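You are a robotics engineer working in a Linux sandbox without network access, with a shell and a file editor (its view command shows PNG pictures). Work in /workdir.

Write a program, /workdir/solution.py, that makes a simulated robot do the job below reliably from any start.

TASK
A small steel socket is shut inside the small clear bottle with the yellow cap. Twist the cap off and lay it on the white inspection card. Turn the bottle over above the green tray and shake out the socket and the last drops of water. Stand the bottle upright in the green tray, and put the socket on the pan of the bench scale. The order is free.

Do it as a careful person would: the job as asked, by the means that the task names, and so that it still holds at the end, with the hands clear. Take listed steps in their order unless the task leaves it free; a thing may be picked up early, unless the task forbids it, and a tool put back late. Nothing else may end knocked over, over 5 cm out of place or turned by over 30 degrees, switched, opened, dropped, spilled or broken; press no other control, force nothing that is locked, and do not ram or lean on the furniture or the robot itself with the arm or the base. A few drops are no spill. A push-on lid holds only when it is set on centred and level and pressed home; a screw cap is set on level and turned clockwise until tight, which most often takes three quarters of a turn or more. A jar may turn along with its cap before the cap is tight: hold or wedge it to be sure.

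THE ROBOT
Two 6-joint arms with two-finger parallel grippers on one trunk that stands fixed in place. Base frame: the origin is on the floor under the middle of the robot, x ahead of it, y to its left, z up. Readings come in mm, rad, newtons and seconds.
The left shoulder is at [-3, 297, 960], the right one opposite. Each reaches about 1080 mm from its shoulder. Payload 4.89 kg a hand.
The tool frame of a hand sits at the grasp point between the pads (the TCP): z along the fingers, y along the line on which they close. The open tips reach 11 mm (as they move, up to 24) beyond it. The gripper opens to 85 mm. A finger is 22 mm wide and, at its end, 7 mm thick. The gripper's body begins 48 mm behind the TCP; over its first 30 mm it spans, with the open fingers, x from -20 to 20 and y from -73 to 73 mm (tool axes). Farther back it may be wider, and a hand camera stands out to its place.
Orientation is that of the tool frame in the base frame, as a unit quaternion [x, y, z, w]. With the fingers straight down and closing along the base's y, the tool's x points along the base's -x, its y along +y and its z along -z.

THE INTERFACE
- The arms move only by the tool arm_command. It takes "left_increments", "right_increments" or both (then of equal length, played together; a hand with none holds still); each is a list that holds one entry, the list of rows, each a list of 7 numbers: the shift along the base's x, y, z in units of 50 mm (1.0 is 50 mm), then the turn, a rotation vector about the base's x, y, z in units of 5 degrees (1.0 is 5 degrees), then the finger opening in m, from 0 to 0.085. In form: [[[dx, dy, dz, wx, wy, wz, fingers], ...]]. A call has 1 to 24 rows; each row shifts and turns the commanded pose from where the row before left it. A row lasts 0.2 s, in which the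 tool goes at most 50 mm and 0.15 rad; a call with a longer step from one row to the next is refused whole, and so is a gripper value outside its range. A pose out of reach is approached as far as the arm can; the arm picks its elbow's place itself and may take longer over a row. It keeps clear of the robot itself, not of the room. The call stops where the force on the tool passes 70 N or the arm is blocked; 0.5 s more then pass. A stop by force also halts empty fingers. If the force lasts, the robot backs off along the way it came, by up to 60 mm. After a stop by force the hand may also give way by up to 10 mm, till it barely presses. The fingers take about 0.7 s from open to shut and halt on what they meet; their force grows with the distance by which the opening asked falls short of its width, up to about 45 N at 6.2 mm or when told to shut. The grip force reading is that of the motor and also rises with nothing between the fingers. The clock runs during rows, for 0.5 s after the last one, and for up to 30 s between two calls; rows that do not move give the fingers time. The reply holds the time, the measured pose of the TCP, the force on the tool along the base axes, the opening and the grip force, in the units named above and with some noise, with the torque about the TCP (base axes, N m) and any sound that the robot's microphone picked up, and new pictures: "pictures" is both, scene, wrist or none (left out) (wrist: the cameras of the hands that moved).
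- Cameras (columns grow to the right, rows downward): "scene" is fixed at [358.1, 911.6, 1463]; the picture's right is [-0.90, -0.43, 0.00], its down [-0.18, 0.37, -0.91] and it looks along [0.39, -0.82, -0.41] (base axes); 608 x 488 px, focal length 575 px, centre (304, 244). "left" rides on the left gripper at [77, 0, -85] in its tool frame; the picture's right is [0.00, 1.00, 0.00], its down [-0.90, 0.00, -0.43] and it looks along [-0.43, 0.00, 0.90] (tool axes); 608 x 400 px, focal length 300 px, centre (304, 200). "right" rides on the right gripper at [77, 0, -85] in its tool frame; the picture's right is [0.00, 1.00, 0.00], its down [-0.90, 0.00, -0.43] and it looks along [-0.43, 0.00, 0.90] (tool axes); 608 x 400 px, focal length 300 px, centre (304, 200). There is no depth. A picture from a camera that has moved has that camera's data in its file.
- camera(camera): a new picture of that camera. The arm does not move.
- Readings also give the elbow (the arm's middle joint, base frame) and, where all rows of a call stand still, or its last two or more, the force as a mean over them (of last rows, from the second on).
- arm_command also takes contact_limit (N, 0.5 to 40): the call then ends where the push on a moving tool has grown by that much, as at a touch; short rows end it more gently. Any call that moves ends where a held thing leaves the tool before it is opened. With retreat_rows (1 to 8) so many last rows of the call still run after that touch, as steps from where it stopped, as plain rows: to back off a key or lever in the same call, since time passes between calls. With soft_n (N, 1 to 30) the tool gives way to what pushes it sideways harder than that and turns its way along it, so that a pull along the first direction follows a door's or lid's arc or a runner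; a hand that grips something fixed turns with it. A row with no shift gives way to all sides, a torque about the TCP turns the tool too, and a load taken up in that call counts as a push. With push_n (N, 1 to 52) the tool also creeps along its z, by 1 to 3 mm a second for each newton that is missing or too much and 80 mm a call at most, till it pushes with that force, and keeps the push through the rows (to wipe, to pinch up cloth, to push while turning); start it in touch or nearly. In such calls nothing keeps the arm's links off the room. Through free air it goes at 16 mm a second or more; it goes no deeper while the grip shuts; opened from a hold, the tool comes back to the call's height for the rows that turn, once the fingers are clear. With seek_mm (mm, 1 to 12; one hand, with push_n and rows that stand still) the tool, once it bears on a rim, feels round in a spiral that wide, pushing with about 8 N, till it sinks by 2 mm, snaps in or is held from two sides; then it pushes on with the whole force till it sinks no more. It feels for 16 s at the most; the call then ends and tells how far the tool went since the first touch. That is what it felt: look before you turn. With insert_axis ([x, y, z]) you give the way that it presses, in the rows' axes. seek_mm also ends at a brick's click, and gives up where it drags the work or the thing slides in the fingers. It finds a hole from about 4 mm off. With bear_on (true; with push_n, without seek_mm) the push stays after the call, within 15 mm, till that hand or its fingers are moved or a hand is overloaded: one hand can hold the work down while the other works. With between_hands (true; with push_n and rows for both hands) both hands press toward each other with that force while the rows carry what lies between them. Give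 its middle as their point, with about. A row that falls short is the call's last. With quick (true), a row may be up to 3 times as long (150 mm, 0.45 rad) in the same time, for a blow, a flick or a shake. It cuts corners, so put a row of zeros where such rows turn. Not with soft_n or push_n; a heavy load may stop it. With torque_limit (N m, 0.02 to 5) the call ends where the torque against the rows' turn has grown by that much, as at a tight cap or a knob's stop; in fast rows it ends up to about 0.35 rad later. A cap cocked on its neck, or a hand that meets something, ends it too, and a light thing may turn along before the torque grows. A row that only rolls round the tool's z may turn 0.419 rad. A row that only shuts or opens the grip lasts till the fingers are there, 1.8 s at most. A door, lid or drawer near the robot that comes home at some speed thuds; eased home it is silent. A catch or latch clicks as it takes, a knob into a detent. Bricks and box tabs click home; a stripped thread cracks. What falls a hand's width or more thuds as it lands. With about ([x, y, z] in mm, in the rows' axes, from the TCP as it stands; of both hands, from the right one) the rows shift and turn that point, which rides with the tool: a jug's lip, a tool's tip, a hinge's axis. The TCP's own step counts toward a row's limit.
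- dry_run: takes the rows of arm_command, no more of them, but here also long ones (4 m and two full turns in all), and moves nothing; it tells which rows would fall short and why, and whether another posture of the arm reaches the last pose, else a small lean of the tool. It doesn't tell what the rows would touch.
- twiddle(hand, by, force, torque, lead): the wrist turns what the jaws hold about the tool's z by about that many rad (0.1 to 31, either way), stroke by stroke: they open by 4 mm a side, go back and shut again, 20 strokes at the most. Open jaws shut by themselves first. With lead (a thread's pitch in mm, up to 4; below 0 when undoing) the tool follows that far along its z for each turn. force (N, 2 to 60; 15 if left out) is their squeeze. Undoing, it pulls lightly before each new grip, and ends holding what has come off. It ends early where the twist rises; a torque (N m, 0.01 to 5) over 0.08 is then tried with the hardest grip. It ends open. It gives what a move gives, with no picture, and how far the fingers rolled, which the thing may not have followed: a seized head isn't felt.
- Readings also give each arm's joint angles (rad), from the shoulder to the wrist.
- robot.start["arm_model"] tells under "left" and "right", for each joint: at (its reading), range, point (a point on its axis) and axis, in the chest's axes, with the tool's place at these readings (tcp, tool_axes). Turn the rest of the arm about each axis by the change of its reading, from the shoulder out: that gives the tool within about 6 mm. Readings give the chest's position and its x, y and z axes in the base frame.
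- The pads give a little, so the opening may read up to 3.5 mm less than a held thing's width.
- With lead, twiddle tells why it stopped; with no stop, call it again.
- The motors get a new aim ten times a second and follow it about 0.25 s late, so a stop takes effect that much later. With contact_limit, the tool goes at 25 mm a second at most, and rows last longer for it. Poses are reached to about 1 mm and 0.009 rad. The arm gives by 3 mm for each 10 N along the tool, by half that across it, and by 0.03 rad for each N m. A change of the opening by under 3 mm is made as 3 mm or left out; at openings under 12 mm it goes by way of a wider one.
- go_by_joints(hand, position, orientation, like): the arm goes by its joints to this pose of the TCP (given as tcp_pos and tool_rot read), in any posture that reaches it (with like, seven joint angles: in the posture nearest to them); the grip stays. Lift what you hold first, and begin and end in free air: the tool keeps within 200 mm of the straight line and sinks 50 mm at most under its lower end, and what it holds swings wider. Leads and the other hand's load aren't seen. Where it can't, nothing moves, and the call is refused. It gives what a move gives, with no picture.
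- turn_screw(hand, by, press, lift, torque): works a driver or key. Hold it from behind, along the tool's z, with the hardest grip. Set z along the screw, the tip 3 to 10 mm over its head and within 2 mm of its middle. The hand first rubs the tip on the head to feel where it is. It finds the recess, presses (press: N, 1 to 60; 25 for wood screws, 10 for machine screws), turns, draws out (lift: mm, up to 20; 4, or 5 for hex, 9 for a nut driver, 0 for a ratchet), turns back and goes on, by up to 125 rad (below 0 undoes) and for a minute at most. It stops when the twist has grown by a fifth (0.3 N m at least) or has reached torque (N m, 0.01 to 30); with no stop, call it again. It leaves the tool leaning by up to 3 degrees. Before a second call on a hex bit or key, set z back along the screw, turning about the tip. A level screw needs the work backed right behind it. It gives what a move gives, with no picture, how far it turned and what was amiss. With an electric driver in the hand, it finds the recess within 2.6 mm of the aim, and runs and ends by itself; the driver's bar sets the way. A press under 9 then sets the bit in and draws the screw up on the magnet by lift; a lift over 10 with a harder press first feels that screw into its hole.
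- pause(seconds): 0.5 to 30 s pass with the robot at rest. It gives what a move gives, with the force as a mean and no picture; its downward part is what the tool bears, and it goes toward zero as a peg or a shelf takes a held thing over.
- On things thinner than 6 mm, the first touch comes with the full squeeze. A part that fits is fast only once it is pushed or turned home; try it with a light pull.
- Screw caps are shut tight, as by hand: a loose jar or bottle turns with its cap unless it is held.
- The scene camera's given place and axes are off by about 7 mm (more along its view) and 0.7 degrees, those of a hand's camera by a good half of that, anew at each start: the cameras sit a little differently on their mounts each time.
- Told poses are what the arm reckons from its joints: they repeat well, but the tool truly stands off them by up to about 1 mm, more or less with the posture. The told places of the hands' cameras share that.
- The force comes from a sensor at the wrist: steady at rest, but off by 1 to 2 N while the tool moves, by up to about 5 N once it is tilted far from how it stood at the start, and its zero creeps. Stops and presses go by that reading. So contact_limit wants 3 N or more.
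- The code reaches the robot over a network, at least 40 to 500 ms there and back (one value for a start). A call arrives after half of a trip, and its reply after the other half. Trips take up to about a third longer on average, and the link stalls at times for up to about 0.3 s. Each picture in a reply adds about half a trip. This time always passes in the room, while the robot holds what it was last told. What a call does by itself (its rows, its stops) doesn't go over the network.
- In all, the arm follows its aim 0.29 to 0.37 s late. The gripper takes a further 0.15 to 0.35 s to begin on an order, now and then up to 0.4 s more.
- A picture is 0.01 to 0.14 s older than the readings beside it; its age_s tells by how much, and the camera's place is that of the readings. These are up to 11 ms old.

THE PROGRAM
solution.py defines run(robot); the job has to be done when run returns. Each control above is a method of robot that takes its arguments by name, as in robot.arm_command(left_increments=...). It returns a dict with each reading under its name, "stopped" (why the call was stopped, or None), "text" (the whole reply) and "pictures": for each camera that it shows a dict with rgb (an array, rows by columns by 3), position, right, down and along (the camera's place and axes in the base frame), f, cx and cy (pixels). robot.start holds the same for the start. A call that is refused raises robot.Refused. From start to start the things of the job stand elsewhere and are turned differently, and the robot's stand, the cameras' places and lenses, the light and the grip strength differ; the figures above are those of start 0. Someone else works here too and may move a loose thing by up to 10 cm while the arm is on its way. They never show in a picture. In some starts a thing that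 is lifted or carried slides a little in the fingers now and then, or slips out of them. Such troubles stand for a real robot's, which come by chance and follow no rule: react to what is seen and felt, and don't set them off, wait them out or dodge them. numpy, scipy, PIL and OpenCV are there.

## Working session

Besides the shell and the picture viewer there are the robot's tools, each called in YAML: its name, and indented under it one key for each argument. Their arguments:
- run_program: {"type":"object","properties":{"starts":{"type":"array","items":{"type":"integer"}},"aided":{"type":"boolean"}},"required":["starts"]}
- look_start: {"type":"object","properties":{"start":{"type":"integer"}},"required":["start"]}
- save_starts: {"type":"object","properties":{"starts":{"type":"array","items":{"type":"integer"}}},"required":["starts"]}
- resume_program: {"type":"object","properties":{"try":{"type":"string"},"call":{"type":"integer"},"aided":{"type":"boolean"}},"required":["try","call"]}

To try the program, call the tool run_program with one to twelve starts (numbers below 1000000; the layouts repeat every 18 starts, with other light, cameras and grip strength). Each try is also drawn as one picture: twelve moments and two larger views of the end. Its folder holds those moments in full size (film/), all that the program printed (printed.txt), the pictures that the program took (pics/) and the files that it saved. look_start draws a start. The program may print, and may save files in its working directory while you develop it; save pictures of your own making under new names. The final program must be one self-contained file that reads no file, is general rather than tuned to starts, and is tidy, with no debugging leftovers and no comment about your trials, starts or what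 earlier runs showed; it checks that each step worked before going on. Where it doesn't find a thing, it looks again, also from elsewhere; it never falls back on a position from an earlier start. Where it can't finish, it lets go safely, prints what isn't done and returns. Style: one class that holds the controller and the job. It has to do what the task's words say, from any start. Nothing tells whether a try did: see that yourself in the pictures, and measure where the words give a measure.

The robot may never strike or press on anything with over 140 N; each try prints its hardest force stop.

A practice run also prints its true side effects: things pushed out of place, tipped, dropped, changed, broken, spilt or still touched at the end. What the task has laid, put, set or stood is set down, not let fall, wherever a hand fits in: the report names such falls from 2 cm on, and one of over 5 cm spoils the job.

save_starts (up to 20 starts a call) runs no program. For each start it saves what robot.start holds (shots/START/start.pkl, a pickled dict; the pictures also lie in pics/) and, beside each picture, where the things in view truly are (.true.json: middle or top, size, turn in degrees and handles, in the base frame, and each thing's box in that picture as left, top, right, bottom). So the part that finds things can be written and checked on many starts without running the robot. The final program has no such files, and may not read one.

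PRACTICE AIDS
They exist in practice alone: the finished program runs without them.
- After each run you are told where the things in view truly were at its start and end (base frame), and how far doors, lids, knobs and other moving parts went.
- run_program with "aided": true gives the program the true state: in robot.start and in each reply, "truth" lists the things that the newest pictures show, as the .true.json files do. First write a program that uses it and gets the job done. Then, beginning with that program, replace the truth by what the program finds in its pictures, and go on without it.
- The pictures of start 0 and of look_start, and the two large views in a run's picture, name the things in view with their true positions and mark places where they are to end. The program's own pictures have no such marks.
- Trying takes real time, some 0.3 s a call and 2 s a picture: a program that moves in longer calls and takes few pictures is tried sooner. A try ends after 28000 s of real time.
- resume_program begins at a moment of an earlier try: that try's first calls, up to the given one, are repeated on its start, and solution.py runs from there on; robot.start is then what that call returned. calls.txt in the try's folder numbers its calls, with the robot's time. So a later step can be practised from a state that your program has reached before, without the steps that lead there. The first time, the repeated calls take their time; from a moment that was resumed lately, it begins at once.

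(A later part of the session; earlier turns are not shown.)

View /tmp/m.png

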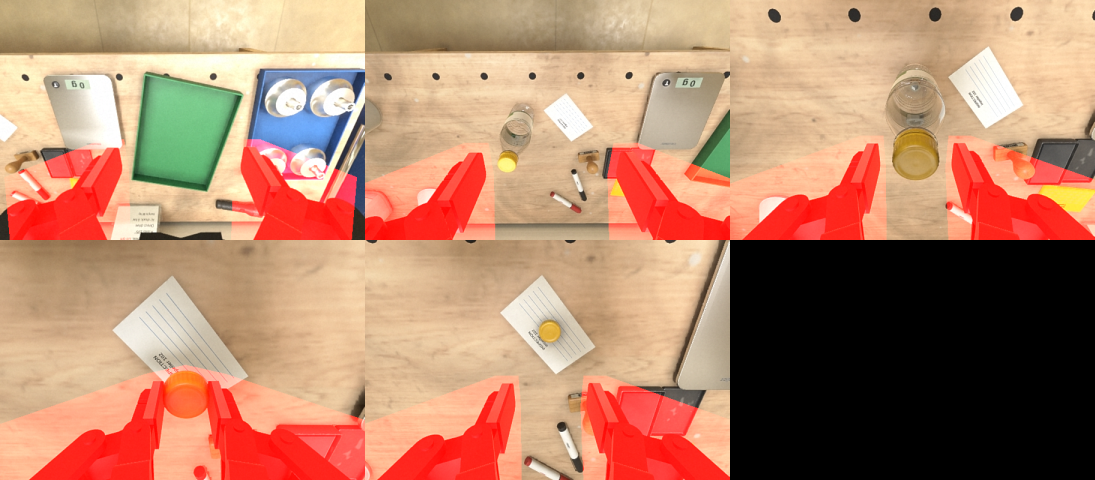

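```bash
cd /workdir; ls; ls dev; cat dev/p1_vision.py
```

```text
dev
pics
runs
shots
solution.py
start0
base.py
e1.py
e2.py
e3.py
e4.py
e5.py
e6.py
e7.py
e8.py
fitfinger.py
fitfinger2.py
kin.py
lg.py
mont.py
p1_vision.py
rect.py
t1.py
tools_dump.py
tv.py
v1.py
"""Get a steel socket out of a capped bottle and onto a bench scale.

The right hand works the cap from above while the left hand holds the bottle from the side.
The left hand then empties the bottle over the tray, stands it there and takes the socket
to the scale.  Lengths are in mm, angles in rad, and places in the robot's base frame.
"""
import cv2
import numpy as np
from scipy.ndimage import map_coordinates
from scipy.optimize import least_squares
from scipy.spatial.transform import Rotation

LEFT, RIGHT = "left", "right"
UP = np.array([0.0, 0.0, 1.0])

# The things of the job.
BOTTLE_HEIGHT, BOTTLE_RADIUS, CAPPED_HEIGHT = 213.0, 32.0, 216.0
CAP_HEIGHT, CAP_RADIUS = 13.0, 15.0
CARD_SIZE, CARD_HEIGHT = (127.0, 76.0), 2.0
TRAY_SIZE, TRAY_HEIGHT, TRAY_FLOOR, TRAY_WALL = (340.0, 250.0), 32.0, 4.0, 5.0
SCALE_SIZE, SCALE_HEIGHT, PAN_OFFSET, DISPLAY_OFFSET = (220.0, 170.0), 18.0, 18.0, 86.0
SOCKET_LENGTH, SOCKET_RADIUS = 28.0, 8.5

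# The hand, in its tool frame.
CAMERA_PLACE = np.array([76.8, 0.0, -84.7])
CAMERA_AXES = np.array([[0.0, 1.0, 0.0], [-0.9027, 0.0, -0.4302], [-0.4302, 0.0, 0.9027]])
FULL_OPENING = 85.0
TIP_REACH = 24.0            # of nearly shut fingers, beyond the TCP


# ---------------------------------------------------------------------------- geometry

def heading(yaw):
    return np.array([np.cos(yaw), np.sin(yaw), 0.0])


def at_height(point, z):
    return np.array([point[0], point[1], z], float)


def apart(a, b):
    """Level distance between two points."""
    return float(np.hypot(a[0] - b[0], a[1] - b[1]))


def from_above(yaw=0.0, lean=0.0):
    """Fingers down, leaning towards yaw; the camera sits behind them and looks that way too."""
    return Rotation.from_euler("ZY", [yaw, -lean]).as_matrix() @ np.diag([-1.0, 1.0, -1.0])


def from_side(yaw=0.0, roll=0.0):
    """Fingers level along yaw, with the camera on top until the hand is rolled."""
    level = np.column_stack([UP, heading(yaw - np.pi / 2), heading(yaw)])
    return level @ Rotation.from_rotvec(roll * UP).as_matrix()


def grid(*axes):
    return np.stack(np.meshgrid(*axes, indexing="ij"), -1).reshape(-1, len(axes))


def steps(span, step):
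    return step * np.arange(-round(span / step), round(span / step) + 1)


# ---------------------------------------------------------------------------- pictures
# A view is a camera's picture as the robot gives it, with "axes" (right, down, along)
# and "clear", the mask of the pixels that the robot itself doesn't cover.

def project(view, points):
    local = (np.asarray(points) - view["position"]) @ view["axes"].T
    scale = view["f"] / np.maximum(local[..., 2:], 1.0)
    return local[..., :2] * scale + [view["cx"] - 0.5, view["cy"] - 0.5]


def ray(view, pixels):
    """Directions through the pixels, one unit long along the camera's axis."""
    offset = (np.asarray(pixels, float) + 0.5 - [view["cx"], view["cy"]]) / view["f"]
    return offset @ view["axes"][:2] + view["axes"][2]


def on_level(view, pixels, z):
    rays = ray(view, pixels)
    return view["position"] + rays * (z - view["position"][2]) / np.minimum(rays[..., 2:], -1e-3)


def sample(image, pixels):
    """Values of a one-channel image at the pixels; NaN outside it."""
    flat = pixels.reshape(len(pixels), -1, 2).astype(np.float32)
    values = cv2.remap(image, flat, None, cv2.INTER_LINEAR, borderValue=np.nan)
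    return values.reshape(pixels.shape[:-1])


def channels(view, blur=0.7):
    return cv2.split(cv2.GaussianBlur(view["rgb"].astype(np.float32), (0, 0), blur))


def yellowness(view):
    r, g, b = channels(view)
    return (2 * g - b - r) / (r + 10) * (r > 0.93 * g) * (r > 60)


def greenness(view):
    r, g, b = channels(view)
    return (g - np.maximum(r, b)) / (g + 20)


def paleness(view):
    """Near 1 for white and for steel, about 0.65 for wood, 0 for dark things."""
    rgb = np.array(channels(view))
    return rgb.min(0) / (rgb.max(0) + 1) * np.clip((rgb.max(0) - 70) / 50, 0, 1)


def hide_hand(view, opening, holding):
    """Take the camera's own fingers, and what they hold, out of the clear mask."""
    cover = np.zeros(view["clear"].shape, np.uint8)
    tip = TIP_REACH + 3 - 13 * (opening / FULL_OPENING) ** 2
    inner = 0.0 if holding else opening / 2 - 3
    for side in (-1, 1):
        corners = np.array([[20 if holding else 13, inner, tip], [13, opening / 2 + 12, tip],
                            [-13, inner, tip], [-20, 0.6 * inner, -45],
                            [20, 80, -30], [-20, 80, -45]]) * [1, side, 1]
        pixels = project(view, view["tcp"] + corners @ view["tool"].T)
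        cv2.fillConvexPoly(cover, cv2.convexHull(pixels.astype(np.int32)), 1)
    view["clear"] &= cover == 0


def hide_rod(view, start, end, radius):
    """Take a round bar between two points out of the clear mask."""
    turn = np.linspace(0, 2 * np.pi, 12, endpoint=False)[:, None]
    axis = (end - start) / np.linalg.norm(end - start)
    across = np.linalg.svd(axis[None])[2][1:]
    ring = 1.04 * radius * (np.cos(turn) * across[0] + np.sin(turn) * across[1])
    points = np.vstack([start + ring, end + ring])
    points = points[(points - view["position"]) @ view["axes"][2] > 20]
    if len(points) > 2:
        cover = np.zeros(view["clear"].shape, np.uint8)
        cv2.fillConvexPoly(cover, cv2.convexHull(project(view, points).astype(np.int32)), 1)
        view["clear"] &= cover == 0


def mount_error(pictures):
    """How far a hand camera sits off its told place, from the outline of the open fingertips."""
    light = np.max([picture["rgb"].max(2) for picture in pictures], 0).astype(np.float32)
    light = np.minimum(cv2.GaussianBlur(light, (0, 0), 0.6), 130)
    lens = dict(pictures[0], position=CAMERA_PLACE, axes=CAMERA_AXES)
    share = np.linspace(0.15, 0.85, 10)[:, None]
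    points, outward = [], []
    for side in (-1, 1):
        y = side * FULL_OPENING / 2
        for ends in ([[9.5, y + side, 9], [9.5, y + 6 * side, 9]], [[9.5, y, 9], [-7, y, 9]],
                     [[-9.5, y, 5], [-9.5, y, -20]]):
            ends = np.array(ends)
            first, last = project(lens, ends)
            normal = (last - first)[::-1] * [1, -1] / np.linalg.norm(last - first)
            points.append(ends[0] + share * (ends[1] - ends[0]))
            outward.append(normal * np.sign(normal @ (first - project(lens, [0, y + 3 * side, 0]))))
    points, outward = np.array(points), np.array(outward)[:, None]
    error = np.zeros(3)
    for span, step, gap in ((15, 1.5, 3.5), (2, 0.5, 1.5), (0.6, 0.15, 1.1)):
        trials = error + grid(*[steps(span, step)] * 3)
        pixels = project(lens, points - trials[:, None, None])
        contrast = sample(light, pixels + gap * outward) - sample(light, pixels - gap * outward)
        error = trials[np.nan_to_num(contrast).mean((1, 2)).argmax()]
    return error


def find_caps(view, top=None):
    """Middles of the tops of all upright yellow caps in view, the best match first.

    Without a known height (top), the distance follows from the cap's size in the picture.
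    """
    yellow = yellowness(view)
    plain = np.median(yellow[view["clear"]])
    mask = cv2.morphologyEx((yellow > max(plain, 0) + 0.11).astype(np.uint8), cv2.MORPH_OPEN,
                            np.ones((2, 2), np.uint8), anchor=(0, 0))
    mask = np.roll(mask, (1, 1), (0, 1))
    turn = np.linspace(0, 2 * np.pi, 48, endpoint=False)
    normals = np.column_stack([np.cos(turn), np.sin(turn)])
    ring = np.column_stack([CAP_RADIUS * normals, np.full(48, -1.5)])
    inside = cv2.erode(view["clear"].astype(np.uint8), np.ones((3, 3), np.uint8), borderValue=0)
    found = []
    for contour in cv2.findContours(mask, cv2.RETR_EXTERNAL, cv2.CHAIN_APPROX_NONE)[0]:
        hull, edge = cv2.convexHull(contour), contour[:, 0]
        if cv2.contourArea(hull) < 120 or inside[edge[:, 1], edge[:, 0]].mean() < 0.9:
            continue
        blob = cv2.fillConvexPoly(np.zeros_like(mask), hull, 1) > 0
        if np.percentile(yellow[blob], 85) < plain + 0.2:
            continue
        extent = (edge @ normals.T).max(0)
        width = (extent[:24] + extent[24:]).min()
        guess = view["position"] + ray(view, edge.mean(0)) * 2 * CAP_RADIUS * view["f"] / width
        downward = project(view, guess - UP) - project(view, guess)
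        upper = normals @ downward < 0.15 * np.linalg.norm(downward)

        def misfit(place):
            rim = ring + (place if top is None else at_height(place, top))
            outline = project(view, np.vstack([rim, rim - (CAP_HEIGHT + 1) * UP]))
            return (outline @ normals.T).max(0) - extent

        place = least_squares(lambda p: misfit(p)[upper], guess).x
        flaw = np.sqrt(np.mean(misfit(place) ** 2 * np.where(upper, 1.0, 0.15))) / width
        if flaw < 0.05:
            found.append((flaw, place if top is None else at_height(place, top)))
    return [place for _, place in sorted(found, key=lambda entry: entry[0])]


def find_rectangle(view, feature, contrast, size, top, around, span, skirt=0.0):
    """Best fit (score, middle, yaw) of a level rectangle that outdoes its surround in a feature.

    A score of 1 means a step of at least `contrast` all round.  The sides that face the
    camera are looked for `skirt` lower down, at the foot of a box.
    """
    feature = np.where(view["clear"], feature, np.nan).astype(np.float32)
    half = np.array(size) / 2
    normals = np.repeat([[1.0, 0], [0, 1], [-1, 0], [0, -1]], 8, 0)
    outline = (normals + np.tile(np.linspace(-0.8, 0.8, 8), 4)[:, None] * normals[:, ::-1]) * half
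    middle, yaw = np.array(around[:2], float), 0.0
    for reach, step, sweep, turn, gap in ((span, 8, 90, 4.5, 8), (10, 2, 5, 1.25, 4),
                                          (3, 0.75, 1.5, 0.5, 2)):
        places = middle + grid(steps(reach, step), steps(reach, step))
        yaws = yaw + np.radians(steps(sweep, turn))
        scores = np.empty((len(yaws), len(places)))
        for row, trial in enumerate(yaws):
            spin = Rotation.from_rotvec(trial * UP).as_matrix()[:2, :2]
            edge, out = places[:, None] + outline @ spin.T, normals @ spin.T
            facing = ((view["position"][:2] - edge) * out).sum(-1, keepdims=True) > 0
            inner, outer = (sample(feature, project(view, np.concatenate(
                [edge + shift * out, top - skirt * facing], -1))) for shift in (-gap, gap))
            evidence = np.tanh(2 * (inner - outer) / contrast)
            seen = np.isfinite(evidence).sum(1)
            scores[row] = np.nansum(evidence, 1) / (0.6 * seen + 0.4 * len(outline))
        row, column = np.unravel_index(scores.argmax(), scores.shape)
        middle, yaw = places[column], yaws[row]
        if step == 2:
            score = scores.max()
    rows, columns = np.nonzero(scores > scores.max() - 0.02)
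    return score, at_height(places[columns].mean(0), top), yaws[rows].mean()


def find_steel_on_green(view, floor):
    """Socket-sized patches that aren't green, ringed by green: (middle, yaw, length) each."""
    r, g, _ = channels(view, 0.6)
    green = greenness(view) > 0.06
    mask = cv2.morphologyEx((g < 1.08 * r + 4).astype(np.uint8), cv2.MORPH_CLOSE,
                            np.ones((3, 3), np.uint8))
    count, labels, stats, _ = cv2.connectedComponentsWithStats(mask)
    found = []
    for label in range(1, count):
        if not 15 <= stats[label, cv2.CC_STAT_AREA] <= 6000:
            continue
        blob = labels == label
        surround = (cv2.dilate(blob.astype(np.uint8), np.ones((9, 9), np.uint8)) > 0) & ~blob
        if view["clear"][blob].mean() < 0.7 or green[surround].mean() < 0.5:
            continue
        points = on_level(view, np.argwhere(blob)[:, ::-1], floor + SOCKET_RADIUS + 2)[:, :2]
        spread, axes = np.linalg.eigh(np.cov(points.T))
        width, length = np.sqrt(12 * np.maximum(spread, 0))
        if 6 < width < 28 and 11 < length < 50:
            middle = at_height(points.mean(0), floor + SOCKET_RADIUS)
            flaw = abs(np.log(width * length / 400)) + max(0, np.mean((g - r)[blob]) + 5) / 10
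            found.append((flaw, middle, np.arctan2(axes[1, 1], axes[0, 1]), length, width))
    return [entry[1:] for entry in sorted(found, key=lambda entry: entry[0])]
```

```bash
cd /workdir; cat dev/base.py; echo ------; cat dev/e5.py; echo -----; cat dev/tv.py; echo ----; cat dev/lg.py; echo ----; cat dev/kin.py
```

```text
import numpy as np, cv2, pickle
from scipy.spatial.transform import Rotation as Rot
np.set_printoptions(precision=2,suppress=True,linewidth=200)
def side(yaw,roll=0,pitch=0):
    z=np.array([np.cos(yaw)*np.cos(pitch),np.sin(yaw)*np.cos(pitch),-np.sin(pitch)]);y=np.array([np.sin(yaw),-np.cos(yaw),0]);x=np.cross(y,z)
    return np.c_[x,y,z]@Rot.from_rotvec([0,0,roll]).as_matrix()
def down(yaw=0,pitch=0):
    return Rot.from_rotvec([0,0,yaw]).as_matrix()@Rot.from_rotvec([0,-pitch,0]).as_matrix()@np.diag([-1,1,-1.])
rad=np.radians
class B:
    def __init__(s,robot):
        s.r=robot;s.st=dict(robot.start);s.open={h:s.st[h+'_grip_width']/1000 for h in('left','right')}
        s.open={h:min(v,.085) for h,v in s.open.items()};s.truth={}
        s.up(robot.start)
    def up(s,r):
        s.st.update(r)
        for t in r.get('truth',[]) or []:
            s.truth[t['name']]=t
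        return r
    def pos(s,h): return np.array(s.st[h+'_tcp_pos'],float)
    def rot(s,h): return Rot.from_quat(s.st[h+'_tool_rot']).as_matrix()
    def rep(s,tag,h):
        print(tag,h,'t',s.st['time'],s.pos(h),'z',s.rot(h)[:,2],'F',s.st[h+'_wrist_force'],'T',s.st[h+'_wrist_torque'],'w',s.st[h+'_grip_width'],s.st[h+'_grip_force'],'q',s.st[h+'_joint angles'],'stop',s.st['stopped'])
    def rows(s,h,rows,**k):
        for i in range(0,len(rows),24):
            r=s.up(s.r.arm_command(**{h+'_increments':[rows[i:i+24]]},**k))
            if r['stopped']: break
        return r
    def move(s,h,p=None,R=None,step=40,turn=.12,**k):
        d=np.zeros(3) if p is None else np.array(p,float)-s.pos(h)
        w=np.zeros(3) if R is None else Rot.from_matrix(R@s.rot(h).T).as_rotvec()
        n=int(max(1,np.ceil(np.linalg.norm(d)/step),np.ceil(np.linalg.norm(w)/turn)))
        row=[*map(float,d/n/50),*map(float,np.degrees(w)/n/5),s.open[h]]
        return s.rows(h,[row]*n,**k)
    def grip(s,h,w):
        s.open[h]=w/1000
        return s.rows(h,[[0,0,0,0,0,0,s.open[h]]]*2)
    def look(s,c):
        r=s.up(s.r.camera(camera=c));return r['pictures'][c]
    def joints(s,h,p,R,like):
        return s.up(s.r.go_by_joints(hand=h,position=[float(x) for x in p],orientation=[float(x) for x in Rot.from_matrix(R).as_quat()],like=like))
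    def path(s,h,poses,**k):
        p,R=s.pos(h),s.rot(h);rows=[]
        for p1,R1 in poses:
            rows.append([*map(float,(p1-p)/50),*map(float,np.degrees(Rot.from_matrix(R1@R.T).as_rotvec())/5),s.open[h]]);p,R=p1,R1
        return s.rows(h,rows,**k)
    def T(s,n): 
        t=s.truth[n];return np.array(t.get('centre',t.get('top')),float)
------
LOG=[]
def run(robot):
    b=B(robot)
    try: job(b,robot)
    finally: pickle.dump(LOG,open('log.pkl','wb'))
def job(b,robot):
    seen={}
    def look(c,tag):
        p=b.look(c);tr=b.st.get('truth',[])
        LOG.append(dict(tag=tag,cam=c,pic=dict(p,rgb=cv2.imencode('.png',p['rgb'])[1]),truth=tr,st={k:v for k,v in b.st.items() if k not in('pictures','truth','text','arm_model')}))
        for t in tr:
            n=t['name']
            if n in('water bottle','card','green finished parts tray','10 mm socket','bench scale pan','lid'):
                x=np.array(t.get('centre',t.get('top')))
                if n in seen and np.linalg.norm(x-seen[n])>3: print('   ',tag,'moved',n,seen[n],x,t.get('tilt'))
                seen[n]=x
    def chk(tag,h):
        print(tag,h,b.st['time'],b.pos(h),'w',b.st[h+'_grip_width'],b.st[h+'_grip_force'],'F',b.st[h+'_wrist_force'],(b.st['stopped'] or '')[:90])
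        t=b.st['text'].split('chest axes')[-1].split('\n')[1:]
        if t: print('     ',t)
    look('scene','start');look('left','start');look('right','start')
    b.move('left',[600,300,1250],down());look('left','survey')
    b.move('right',[600,-300,1250],down());look('right','survey')
    for z in(1190,1150):
        bx=b.T('water bottle');b.move('right',[bx[0],bx[1],z],down());look('right','cap%d'%z)
    bx=b.T('water bottle');b.move('right',[bx[0],bx[1],1135],down());look('right','cap1135')
    b.grip('right',50)
    b.move('right',[bx[0],bx[1],1108],step=10);look('right','cap1108');b.grip('right',0);chk('capgrip','right')
    d=bx[:2]-[60,420];L=np.linalg.norm(d);yaw=np.arctan2(d[1],d[0]);R=side(yaw)
    if L>1035:
        b.move('right',b.pos('right')+[0,0,8],step=5);b.move('right',b.pos('right')-np.r_[d/L*(L-1020),0],step=10);chk('shift','right');look('right','shifted')
    r=b.joints('left',[600,50,1220],R,[.5,.3,0,1.5,.3,-1.3,0])
    p=b.pos('right')-[0,0,123]
    b.move('left',p-R[:,2]*200+[0,0,60],R);look('left','appr200')
    b.move('left',p-R[:,2]*100,R);look('left','appr100')
    b.move('left',p-R[:,2]*3,R,step=20)
    b.grip('left',0);chk('body','left');look('left','held')
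    for i in range(3):
        r=b.up(robot.twiddle(hand='right',by=-8,force=40,torque=2,lead=-3));chk('tw','right')
        if r['right_grip_width']<33: break
    b.open['right']=0
    b.move('right',b.pos('right')+[0,0,35],step=10);chk('capup','right');look('right','capup')
    b.move('right',None,down())
    b.move('left',b.pos('left')+[0,0,32],step=10);chk('lift','left')
    tray=b.T('green finished parts tray inside')
    b.move('left',[690,-60,1025],side(rad(-35)),step=25);chk('carry','left');look('left','carry')
    b.move('left',[tray[0]-50,tray[1]-20,1025],side(0),step=25);chk('carry','left');look('left','carry2');look('scene','carry2')
    card=b.T('card')
    b.move('right',[card[0]+20,card[1],1080]);chk('card','right');look('right','card1080');card=b.T('card')
    b.move('right',[card[0],card[1],970]);chk('card','right');look('right','card970');card=b.T('card')
    b.move('right',[card[0],card[1],920]);chk('card','right')
    b.move('right',[card[0],card[1],897],step=1,contact_limit=3);chk('touch','right')
    b.grip('right',50);b.move('right',b.pos('right')+[0,0,150],step=30);look('right','capdown');print(b.truth['lid'])
    b.grip('right',85)
    b.move('right',[620,-80,1250],down(rad(70),rad(25)));look('right','watch');look('scene','watch')
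    tray=b.T('green finished parts tray inside')
    def pose(a):
        R=side(0,-rad(a));h=np.interp(a,[0,60,90,120,135,150,180],[141,135,122,122,126,134,146])
        p=tray+[-45,-10,0]-R@[108,0,3];p[2]=tray[2]+h
        return p,R
    b.move('left',*pose(0),step=25)
    b.path('left',[pose(a) for a in range(5,101,5)]);chk('100','left')
    b.path('left',[pose(a) for a in range(104,173,4)]);chk('172','left');look('left','inv');look('right','inv')
    b.rows('left',[[0,0,d,0,0,0,0] for d in [.8,-.8]*4],quick=True);chk('shake','left');look('left','shaken')
    b.path('left',[pose(a) for a in range(168,-1,-7)]);chk('up','left');look('left','upright');look('right','upright');look('scene','upright')
    s=b.T('10 mm socket');print('socket',b.truth['10 mm socket'],'off',s-tray-[-45,-10,0],b.truth['water bottle'])
    ty=rad(b.truth['green finished parts tray inside']['yaw']);Rt=Rot.from_rotvec([0,0,ty]).as_matrix()
    spot=max([tray+Rt@[i*110,j*65,0] for i in(-1,1) for j in(-1,1)],key=lambda q:np.linalg.norm((q-s)[:2]))
    b.move('left',spot+[0,0,141],step=25);b.move('left',spot+[0,0,118],step=10);chk('over','left')
    b.move('left',spot+[0,0,94],step=1,contact_limit=4);chk('stand','left')
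    b.grip('left',85);b.move('left',b.pos('left')-[90,0,0],step=20);look('left','stood');look('right','stood');print(b.truth['water bottle'])
    b.move('right',[560,-300,1250],down())
    b.move('left',[560,300,1250])
    b.joints('left',[560,300,1270],down(),[0,.1,0,1.2,1.3,1.57,0])
    b.move('left',[tray[0]-120,tray[1],1200],down());look('left','tray')
    s=b.T('10 mm socket');print(b.truth['10 mm socket'])
    b.move('left',[s[0],s[1],1140],down());look('left','sock1140')
    b.move('left',[s[0],s[1],1000],down());look('left','sock1000')
    print(b.truth['10 mm socket'])
    b.move('left',[s[0],s[1],960],down());look('left','sock960')
    b.move('left',[s[0],s[1],1140],down())
    pan=b.T('bench scale pan')
    b.move('left',[pan[0]-40,pan[1],1140],down());look('left','pan1140')
    b.move('left',[pan[0],pan[1],1020],down());look('left','pan1020')
    b.move('left',[560,200,1250],down());look('scene','end')
-----
import sys,time;sys.path.insert(0,'/workdir/dev')
from lg import L,sel,runs,mont
from p1_vision import *
import p1_vision
np.set_printoptions(precision=1,suppress=True,linewidth=200)
def mkview(e,off,holding=False):
    p=e['pic'];v=dict(p);v['axes']=np.array([p['right'],p['down'],p['along']]);v['clear']=np.ones(p['rgb'].shape[:2],bool)
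    if e['cam']!='scene':
        v['tool']=v['axes'].T@CAMERA_AXES;v['tcp']=p['position']-v['tool']@CAMERA_PLACE
        v['position']=p['position']+v['tool']@off[e['cam']]
        w=e['st'][e['cam']+'_grip_width'];hide_hand(v,w,e['st'][e['cam']+'_grip_force']>20)
    return v
def offs(E):
    return {h:mount_error([e['pic'] for e in E if e['cam']==h and e['tag'] in('start','survey')]) for h in(LEFT,RIGHT)}
def T(e,n):
    t=e['T'].get(n);return None if t is None else np.array(t.get('centre',t.get('top')),float)
def dy(a,b): return round((np.degrees(a)-b+90)%180-90,1)
----
import pickle,cv2,numpy as np,glob
def L(run):
    out=pickle.load(open(f'/workdir/runs/{run}/log.pkl','rb'))
    for e in out:
        e['pic']['rgb']=cv2.imdecode(e['pic']['rgb'],1);e['run']=run
        e['T']={}
        for t in e['truth']:
            if t['name']=='inspection card' and 'inspection card' in e['T']: continue
            e['T'][t['name']]=t
    return out
def sel(runs,tag,cam=None):
    return [e for r in runs for e in L(r) if (e['tag']==tag or (not isinstance(tag,str) and e['tag'] in tag)) and cam in(None,e['cam'])]
def runs(prefix): return sorted(r.split('/')[-1] for r in glob.glob(f'/workdir/runs/{prefix}*') if glob.glob(r+'/log.pkl'))
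def mont(ims,cols,sc=1,out='/tmp/m.png',labels=None):
    ims=[cv2.resize(np.ascontiguousarray(i if i.ndim==3 else np.dstack([i]*3)),None,fx=sc,fy=sc,interpolation=cv2.INTER_AREA if sc<1 else cv2.INTER_CUBIC) for i in ims]
    if labels:
        for i,l in zip(ims,labels): cv2.putText(i,str(l),(3,13),0,.45,(255,0,255),1)
    H=max(i.shape[0] for i in ims);W=max(i.shape[1] for i in ims)
    ims=[cv2.copyMakeBorder(i,0,H-i.shape[0],0,W-i.shape[1],0) for i in ims]
    while len(ims)%cols: ims.append(np.zeros_like(ims[0]))
    cv2.imwrite(out,np.vstack([np.hstack(ims[i:i+cols]) for i in range(0,len(ims),cols)])[:,:,::-1])
def proj(c,P):
    d=np.asarray(P,float)-c['position'];z=d@c['along']
    return np.stack([c['cx']+c['f']*(d@c['right'])/z,c['cy']+c['f']*(d@c['down'])/z],-1)
----
import numpy as np,pickle
from scipy.spatial.transform import Rotation as Rot
from scipy.optimize import least_squares
S=pickle.load(open('/workdir/shots/0/start.pkl','rb'))
def fk(hand,q,S=S):
    m=S['arm_model'][hand]
    R=np.eye(3);t=np.zeros(3);pts=[]
    for i in range(7):
        p=np.array(m['point'][i]);a=np.array(m['axis'][i])
        pts.append(R@p+t+[0,0,960])
        if np.linalg.norm(a)==0: continue
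        r=Rot.from_rotvec(a/np.linalg.norm(a)*(q[i]-m['at'][i])).as_matrix()
        t=t+R@(p-r@p);R=R@r
    return R@np.array(m['tcp'])+t+[0,0,960],R@np.array(m['tool_axes']).T,pts
def ik(hand,p,R,q0):
    idx=[0,1,3,4,5,6]
    def f(x):
        q=np.zeros(7);q[idx]=x
        a,b,_=fk(hand,q)
        return np.r_[a-p,300*Rot.from_matrix(b@R.T).as_rotvec()]
    r=least_squares(f,np.array(q0)[idx]);q=np.zeros(7);q[idx]=r.x
    return q,np.linalg.norm(r.fun)
def side(yaw,roll=0,pitch=0):
    z=np.array([np.cos(yaw)*np.cos(pitch),np.sin(yaw)*np.cos(pitch),-np.sin(pitch)]);y=np.array([np.sin(yaw),-np.cos(yaw),0]);x=np.cross(y,z)
    return np.c_[x,y,z]@Rot.from_rotvec([0,0,roll]).as_matrix()
def down(yaw=0):
    return Rot.from_rotvec([0,0,yaw]).as_matrix()@np.diag([-1,1,-1.])
if __name__=='__main__':
    np.set_printoptions(precision=2,suppress=True,linewidth=200)
    print(side(0))
    for p,yaw in [((720,-370,990),-50),((720,-370,990),-55),((720,-370,990),-45),((720,-420,990),-52),((770,-370,990),-48),((700,-320,990),-50),((770,320,990),0),((770,320,990),-30),((650,100,1200),-45)]:
        q,e=ik('left',np.array(p),side(np.radians(yaw)),[.5,.8,0,1.2,.4,-1.5,0])
        print(p,yaw,q,round(e,1),np.array(fk('left',q)[2])[3:].round().tolist())
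    for p in [(720,-370,1100),(770,-370,1100),(770,-370,1200),(850,-370,1100),(870,-370,1110),(776,-255,900),(691,-99,900),(876,-99,900)]:
        q,e=ik('right',np.array(p),down(),S['right_joint angles']);print(p,q,round(e,1))
    for p in [(770,320,900),(950,250,900),(980,250,900),(738,40,920),(788,40,920),(738,-10,920),(738,-10,1000),(788,40,1050)]:
        q,e=ik('left',np.array(p),down(),S['left_joint angles']);print(p,q,round(e,1))
```

```bash
cd /workdir; cat dev/t1.py; cat /tmp/o.txt | head -150; ls runs
```

```text
from tv import *
ims=[]
for r in runs('006'):
    E=L(r);off=offs(E);print(r,off)
    for e in E:
        v=mkview(e,off);tag=e['tag'];t=time.time()
        if e['cam']=='right' and tag in('survey','cap1190','cap1135','capdown'):
            b=at_height(T(e,'water bottle'),1096.3) if tag!='capdown' else T(e,'lid')+[0,0,6.5]
            print('  ',tag,[q-b for q in find_caps(v)],[q-b for q in find_caps(v,b[2])])
        if e['cam']=='right' and tag in('survey','card1080','card970','capdown'):
            s,m,y=find_rectangle(v,paleness(v),.1,CARD_SIZE,882,[700,-260],250);print('     card',tag,round(s,2),m-T(e,'card'),round(time.time()-t,2))
        if (e['cam'],tag) in[('left','survey'),('left','pan1140'),('left','pan1020'),('right','watch')]:
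            s,m,y=find_rectangle(v,paleness(v),.1,SCALE_SIZE,898,[720,40],250);print('     scale',tag,round(s,2),m-T(e,'bench scale pan')+[18,0,0],dy(y,0))
        if (e['cam'],tag) in[('left','survey'),('left','tray'),('left','sock1000'),('right','watch'),('scene','watch')]:
            s,m,y=find_rectangle(v,greenness(v),.12,TRAY_SIZE,912,[750,300],250,32);n='green finished parts tray';print('     tray',e['cam'],tag,round(s,2),(m-T(e,n))[:2],dy(y,e['T'][n]['yaw']))
        if tag in('upright','tray','sock1000','sock960') and T(e,'10 mm socket') is not None:
            print('     sock',e['cam'],tag,[((m-T(e,'10 mm socket'))[:2],round(np.degrees(y)),round(l),round(w)) for m,y,l,w in find_steel_on_green(v,884)])
        if r=='006_start1' and tag in('survey','card970','capdown','cap1108'):
            im=v['rgb'].copy();im[~v['clear'],0]=255;ims.append(im)
mont(ims,3,.6)
006_start1 {'left': ([ 1.9,  0.7, -7.7]), 'right': ([-1.9, -2.5,  2.9])}
     scale survey 0.86 [-0.2  1.9  0. ] -0.4
     tray left survey 1.0 [-0.6 -0.7] -0.1
   survey [([-6.,  3.,  8.])] [([1.2, 0.5, 0. ])]
     card survey 1.0 [-1.3  1.9  0. ] 4.72
   cap1190 [([-1.1,  0.3,  2.5])] [([0.3, 0.4, 0. ])]
   cap1135 [([-0.3,  0. ,  0.7])] [([0.3, 0. , 0. ])]
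     card card1080 1.0 [-0.8  0.4  0. ] 3.4
     card card970 0.83 [-1.2  1.1  0. ] 3.9
   capdown [([-1.6,  0.6,  1.2])] [([-1.2,  0.6,  0. ])]
     card capdown 1.0 [-0.5  0.6  0. ] 4.29
     scale watch 1.0 [-0.8 -1.5  0. ] 0.3
     tray right watch 0.79 [-1.9  2.1] -0.1
     tray scene watch 0.95 [-18.3  -2. ] -0.7
     sock left upright []
     sock right upright [(([-2.6, -0.2]), 162, 29, 16)]
     sock scene upright []
     tray left tray 0.97 [-1.  -2.1] -0.9
     sock left tray [(([-0.6, -0.6]), 170, 28, 12)]
     tray left sock1000 0.66 [ 0.  -0.4] 0.1
     sock left sock1000 [(([ 2.1, -1.4]), 168, 27, 12)]
     sock left sock960 [(([ 3. , -1.4]), 169, 26, 12)]
     scale pan1140 1.0 [-0.8 -1.3  0. ] 0.1
     scale pan1020 0.85 [-1.5 -0.8  0. ] 0.3
006_start11 {'left': ([-2.8, -2.5,  4.3]), 'right': ([2. , 1.1, 2.7])}
     scale survey 0.8 [-0.9 -1.   0. ] -0.7
     tray left survey 1.0 [ 0.3 -2.1] -0.1
   survey [([ 0.5, -2.7, -2.7])] [([-2.5, -1.8,  0. ])]
     card survey 1.0 [-3.1 -1.9  0. ] 4.16
   cap1190 [([ 0.2, -0.9, -3.7])] [([-1.8, -0.8,  0. ])]
   cap1135 [([ 1.3, -0.4, -3.5])] [([-1.5, -0.3,  0. ])]
     card card1080 1.0 [-1.9 -0.3  0. ] 4.24
     card card970 0.88 [-1.2 -0.9  0. ] 3.68
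   capdown [([  1.6,  -0.9, -13.5])] [([-3.7, -0.8,  0. ])]
     card capdown 1.0 [-1.7 -0.7  0. ] 4.06
     scale watch 0.94 [-1.6 -5.7  0. ] -0.2
     tray right watch 0.85 [-0.2 -5.4] -0.8
     tray scene watch 0.97 [11.3 -0. ] 1.5
     sock left upright []
     sock right upright [(([ 2.1, -5.9]), 179, 29, 16)]
     sock scene upright [(([12.1, -1.6]), 162, 35, 16)]
     tray left tray 1.0 [-0.1 -1.5] -0.1
     sock left tray [(([ 0.8, -0.6]), 174, 28, 11)]
     tray left sock1000 0.45 [ 2.6 -2.6] -1.0
     sock left sock1000 [(([ 1.6, -0.5]), 176, 28, 12)]
     sock left sock960 [(([ 1.8, -0.5]), 176, 29, 12)]
     scale pan1140 1.0 [ 0.4 -1.5  0. ] -0.5
     scale pan1020 0.83 [-1.  -0.8  0. ] -1.1
006_start2 {'left': ([-2.3,  3.1, -2.2]), 'right': ([ 3.4, -2.5, -9.8])}
     scale survey 0.84 [2.2 2.8 0. ] -0.4
     tray left survey 1.0 [2.9 0.8] 0.1
   survey [([-5.2,  4.1, 10.1])] [([3.8, 1.1, 0. ])]
     card survey 1.0 [3.3 2.8 0. ] 3.57
   cap1190 [([ 2.1,  0.9, -1.7])] [([1.2, 0.9, 0. ])]
   cap1135 [([ 2.6,  0.8, -2.7])] [([0.6, 0.7, 0. ])]
     card card1080 1.0 [2.2 1.6 0. ] 3.56
     card card970 0.81 [-0.2  1.8  0. ] 3.61
   capdown [([ 3.4,  1.9, -4.7])] [([1.6, 1.8, 0. ])]
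     card capdown 1.0 [1.9 1.6 0. ] 5.21
     scale watch 1.0 [2.1 2.5 0. ] 0.5
     tray right watch 0.85 [2.3 6. ] 0.3
     tray scene watch 0.87 [9.4 9.9] 0.3
     sock left upright []
     sock right upright [(([0.5, 5.7]), 127, 28, 19)]
     sock scene upright []
     tray left tray 1.0 [1.8 2.3] 0.7
     sock left tray [(([1.9, 0.3]), 138, 27, 12)]
     tray left sock1000 0.55 [-3.  -1.4] 0.2
     sock left sock1000 [(([ 1.5, -0.3]), 136, 29, 11)]
     sock left sock960 [(([ 2.3, -0.5]), 137, 29, 12)]
     scale pan1140 1.0 [ 1.2 -0.2  0. ] 0.1
     scale pan1020 0.84 [1.4 0.7 0. ] 1.1
006_start3 {'left': ([ 3.4, -0.3,  0.8]), 'right': ([1.6, 0.8, 1.2])}
     scale survey 0.92 [3.1 0.2 0. ] -0.2
     tray left survey 1.0 [ 0.4 -0.5] 0.2
   survey [([-7.6,  2.7,  9.2])] [([ 0.8, -0.4,  0. ])]
     card survey 1.0 [-0.6  0.4  0. ] 1.71
   cap1190 [([-1.3,  0.6,  1.4])] [([-0.6,  0.6,  0. ])]
   cap1135 [([ 0.9,  0.3, -1. ])] [([0.1, 0.3, 0. ])]
     card card1080 1.0 [-1.  -0.1  0. ] 1.68
     card card970 0.81 [-2.4  1.   0. ] 1.7
   capdown [([-0.5,  0.2, -2.7])] [([-1.6,  0.2,  0. ])]
     card capdown 1.0 [-1.   0.2  0. ] 1.74
     scale watch 1.0 [ 0.2 -1.1  0. ] -0.2
     tray right watch 0.82 [0.8 3.2] -1.7
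     tray scene watch 0.91 [-5.8  4.9] -0.3
     sock right upright [(([0.9, 1.2]), 92, 37, 15)]
     sock scene upright []
     tray left tray 0.98 [-0.5  1.1] 1.1
     sock left tray [(([1.5, 0.7]), 90, 26, 10)]
     tray left sock1000 0.6 [ 1.6 -0. ] 0.5
     sock left sock1000 [(([1.9, 0.1]), 92, 28, 11)]
     sock left sock960 [(([2. , 0.1]), 93, 29, 12)]
     scale pan1140 1.0 [ 0.5 -1.   0. ] 0.1
     scale pan1020 0.85 [-0.3 -0.5  0. ] 0.2
006_start5 {'left': ([ 3.6,  2.6, -1.5]), 'right': ([ 0.5, -4.2,  0.3])}
     scale survey 0.88 [ 1.6 -0.6  0. ] -1.2
     tray left survey 1.0 [ 0.6 -1.4] -0.1
   survey [([-22.6,   7.1,  23.4])] [([-1.6, -0.1,  0. ])]
     card survey 0.98 [-2.3 -0.7  0. ] 3.84
   cap1190 [([-0.9,  0.2, -0.6])] [([-1.2,  0.1,  0. ])]
   cap1135 [([ 3.3, -0.2, -5.9])] [([-1.2, -0.4,  0. ])]
     card card1080 1.0 [-1.7  0.   0. ] 4.25
     card card970 0.86 [-1.  0.  0.] 4.53
   capdown [([  1.8,   0.5, -12.9])] [([-3.1,  0.3,  0. ])]
     card capdown 1.0 [-1.7  0.2  0. ] 3.89
     scale watch 0.99 [-1.8 -4.9  0. ] 0.1
     tray right watch 0.77 [-3.  -4.6] -0.2
     tray scene watch 0.9 [ 0.6 -3.7] 0.2
     sock scene upright []
     tray left tray 0.98 [ 0.1 -0.5] 0.4
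     sock left tray [(([-0.4, -1.2]), 53, 28, 13)]
     tray left sock1000 0.45 [-5.  -2.5] -0.8
     sock left sock1000 [(([ 0.4, -0.4]), 51, 29, 13)]
     sock left sock960 [(([ 0.7, -0. ]), 51, 30, 13)]
     scale pan1140 1.0 [-0.3 -1.5  0. ] -0.1
     scale pan1020 0.85 [-1.2 -0.6  0. ] 0.1
006_start9 {'left': ([-0.3,  2.4, -0.7]), 'right': ([ 2.4, -1.6, -7.7])}
     scale survey 0.5 [125.  286.2   0. ] -90.0
     tray left survey 1.0 [ 6.1 -2.9] 0.1
   survey [] []
     card survey 1.0 [-1.7 -0.4  0. ] 3.47
   cap1190 [([-1.9,  0.4,  3.2])] [([-0.3,  0.5,  0. ])]
   cap1135 [([-1.6,  0.3,  2.3])] [([0.1, 0.4, 0. ])]
     card card1080 1.0 [-1.3  0.2  0. ] 3.46
     card card970 0.83 [-1.2  0.7  0. ] 3.44
   capdown [([-0.9,  0.2, -2.3])] [([-1.8,  0.2,  0. ])]
     card capdown 1.0 [-1.1  0.3  0. ] 3.36
     scale watch 0.93 [-0.9 -2.   0. ] -0.3
     tray right watch 0.86 [1.  0.8] 0.3
     tray scene watch 0.92 [4.7 3.7] 0.3
     sock left upright []
     sock right upright [(([ 1.8, -1.1]), 148, 28, 17)]
     sock scene upright []
     tray left tray 1.0 [ 4.1 -1.1] 0.9
     sock left tray [(([ 3.5, -2.5]), 159, 29, 11)]
     tray left sock1000 0.45 [ 4.2 -0.6] 0.6
     sock left sock1000 [(([ 2. , -1.9]), 160, 29, 12)]
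     sock left sock960 [(([ 2.6, -1.7]), 161, 29, 12)]
     scale pan1140 1.0 [ 2.4 -2.7  0. ] -0.0
     scale pan1020 0.85 [ 1.6 -1.5  0. ] 0.2
002_start0
003_start0
004_start0
005_start0
006_start1
006_start11
006_start2
006_start3
006_start5
006_start9
007_start2
008_start2
009_start11
```

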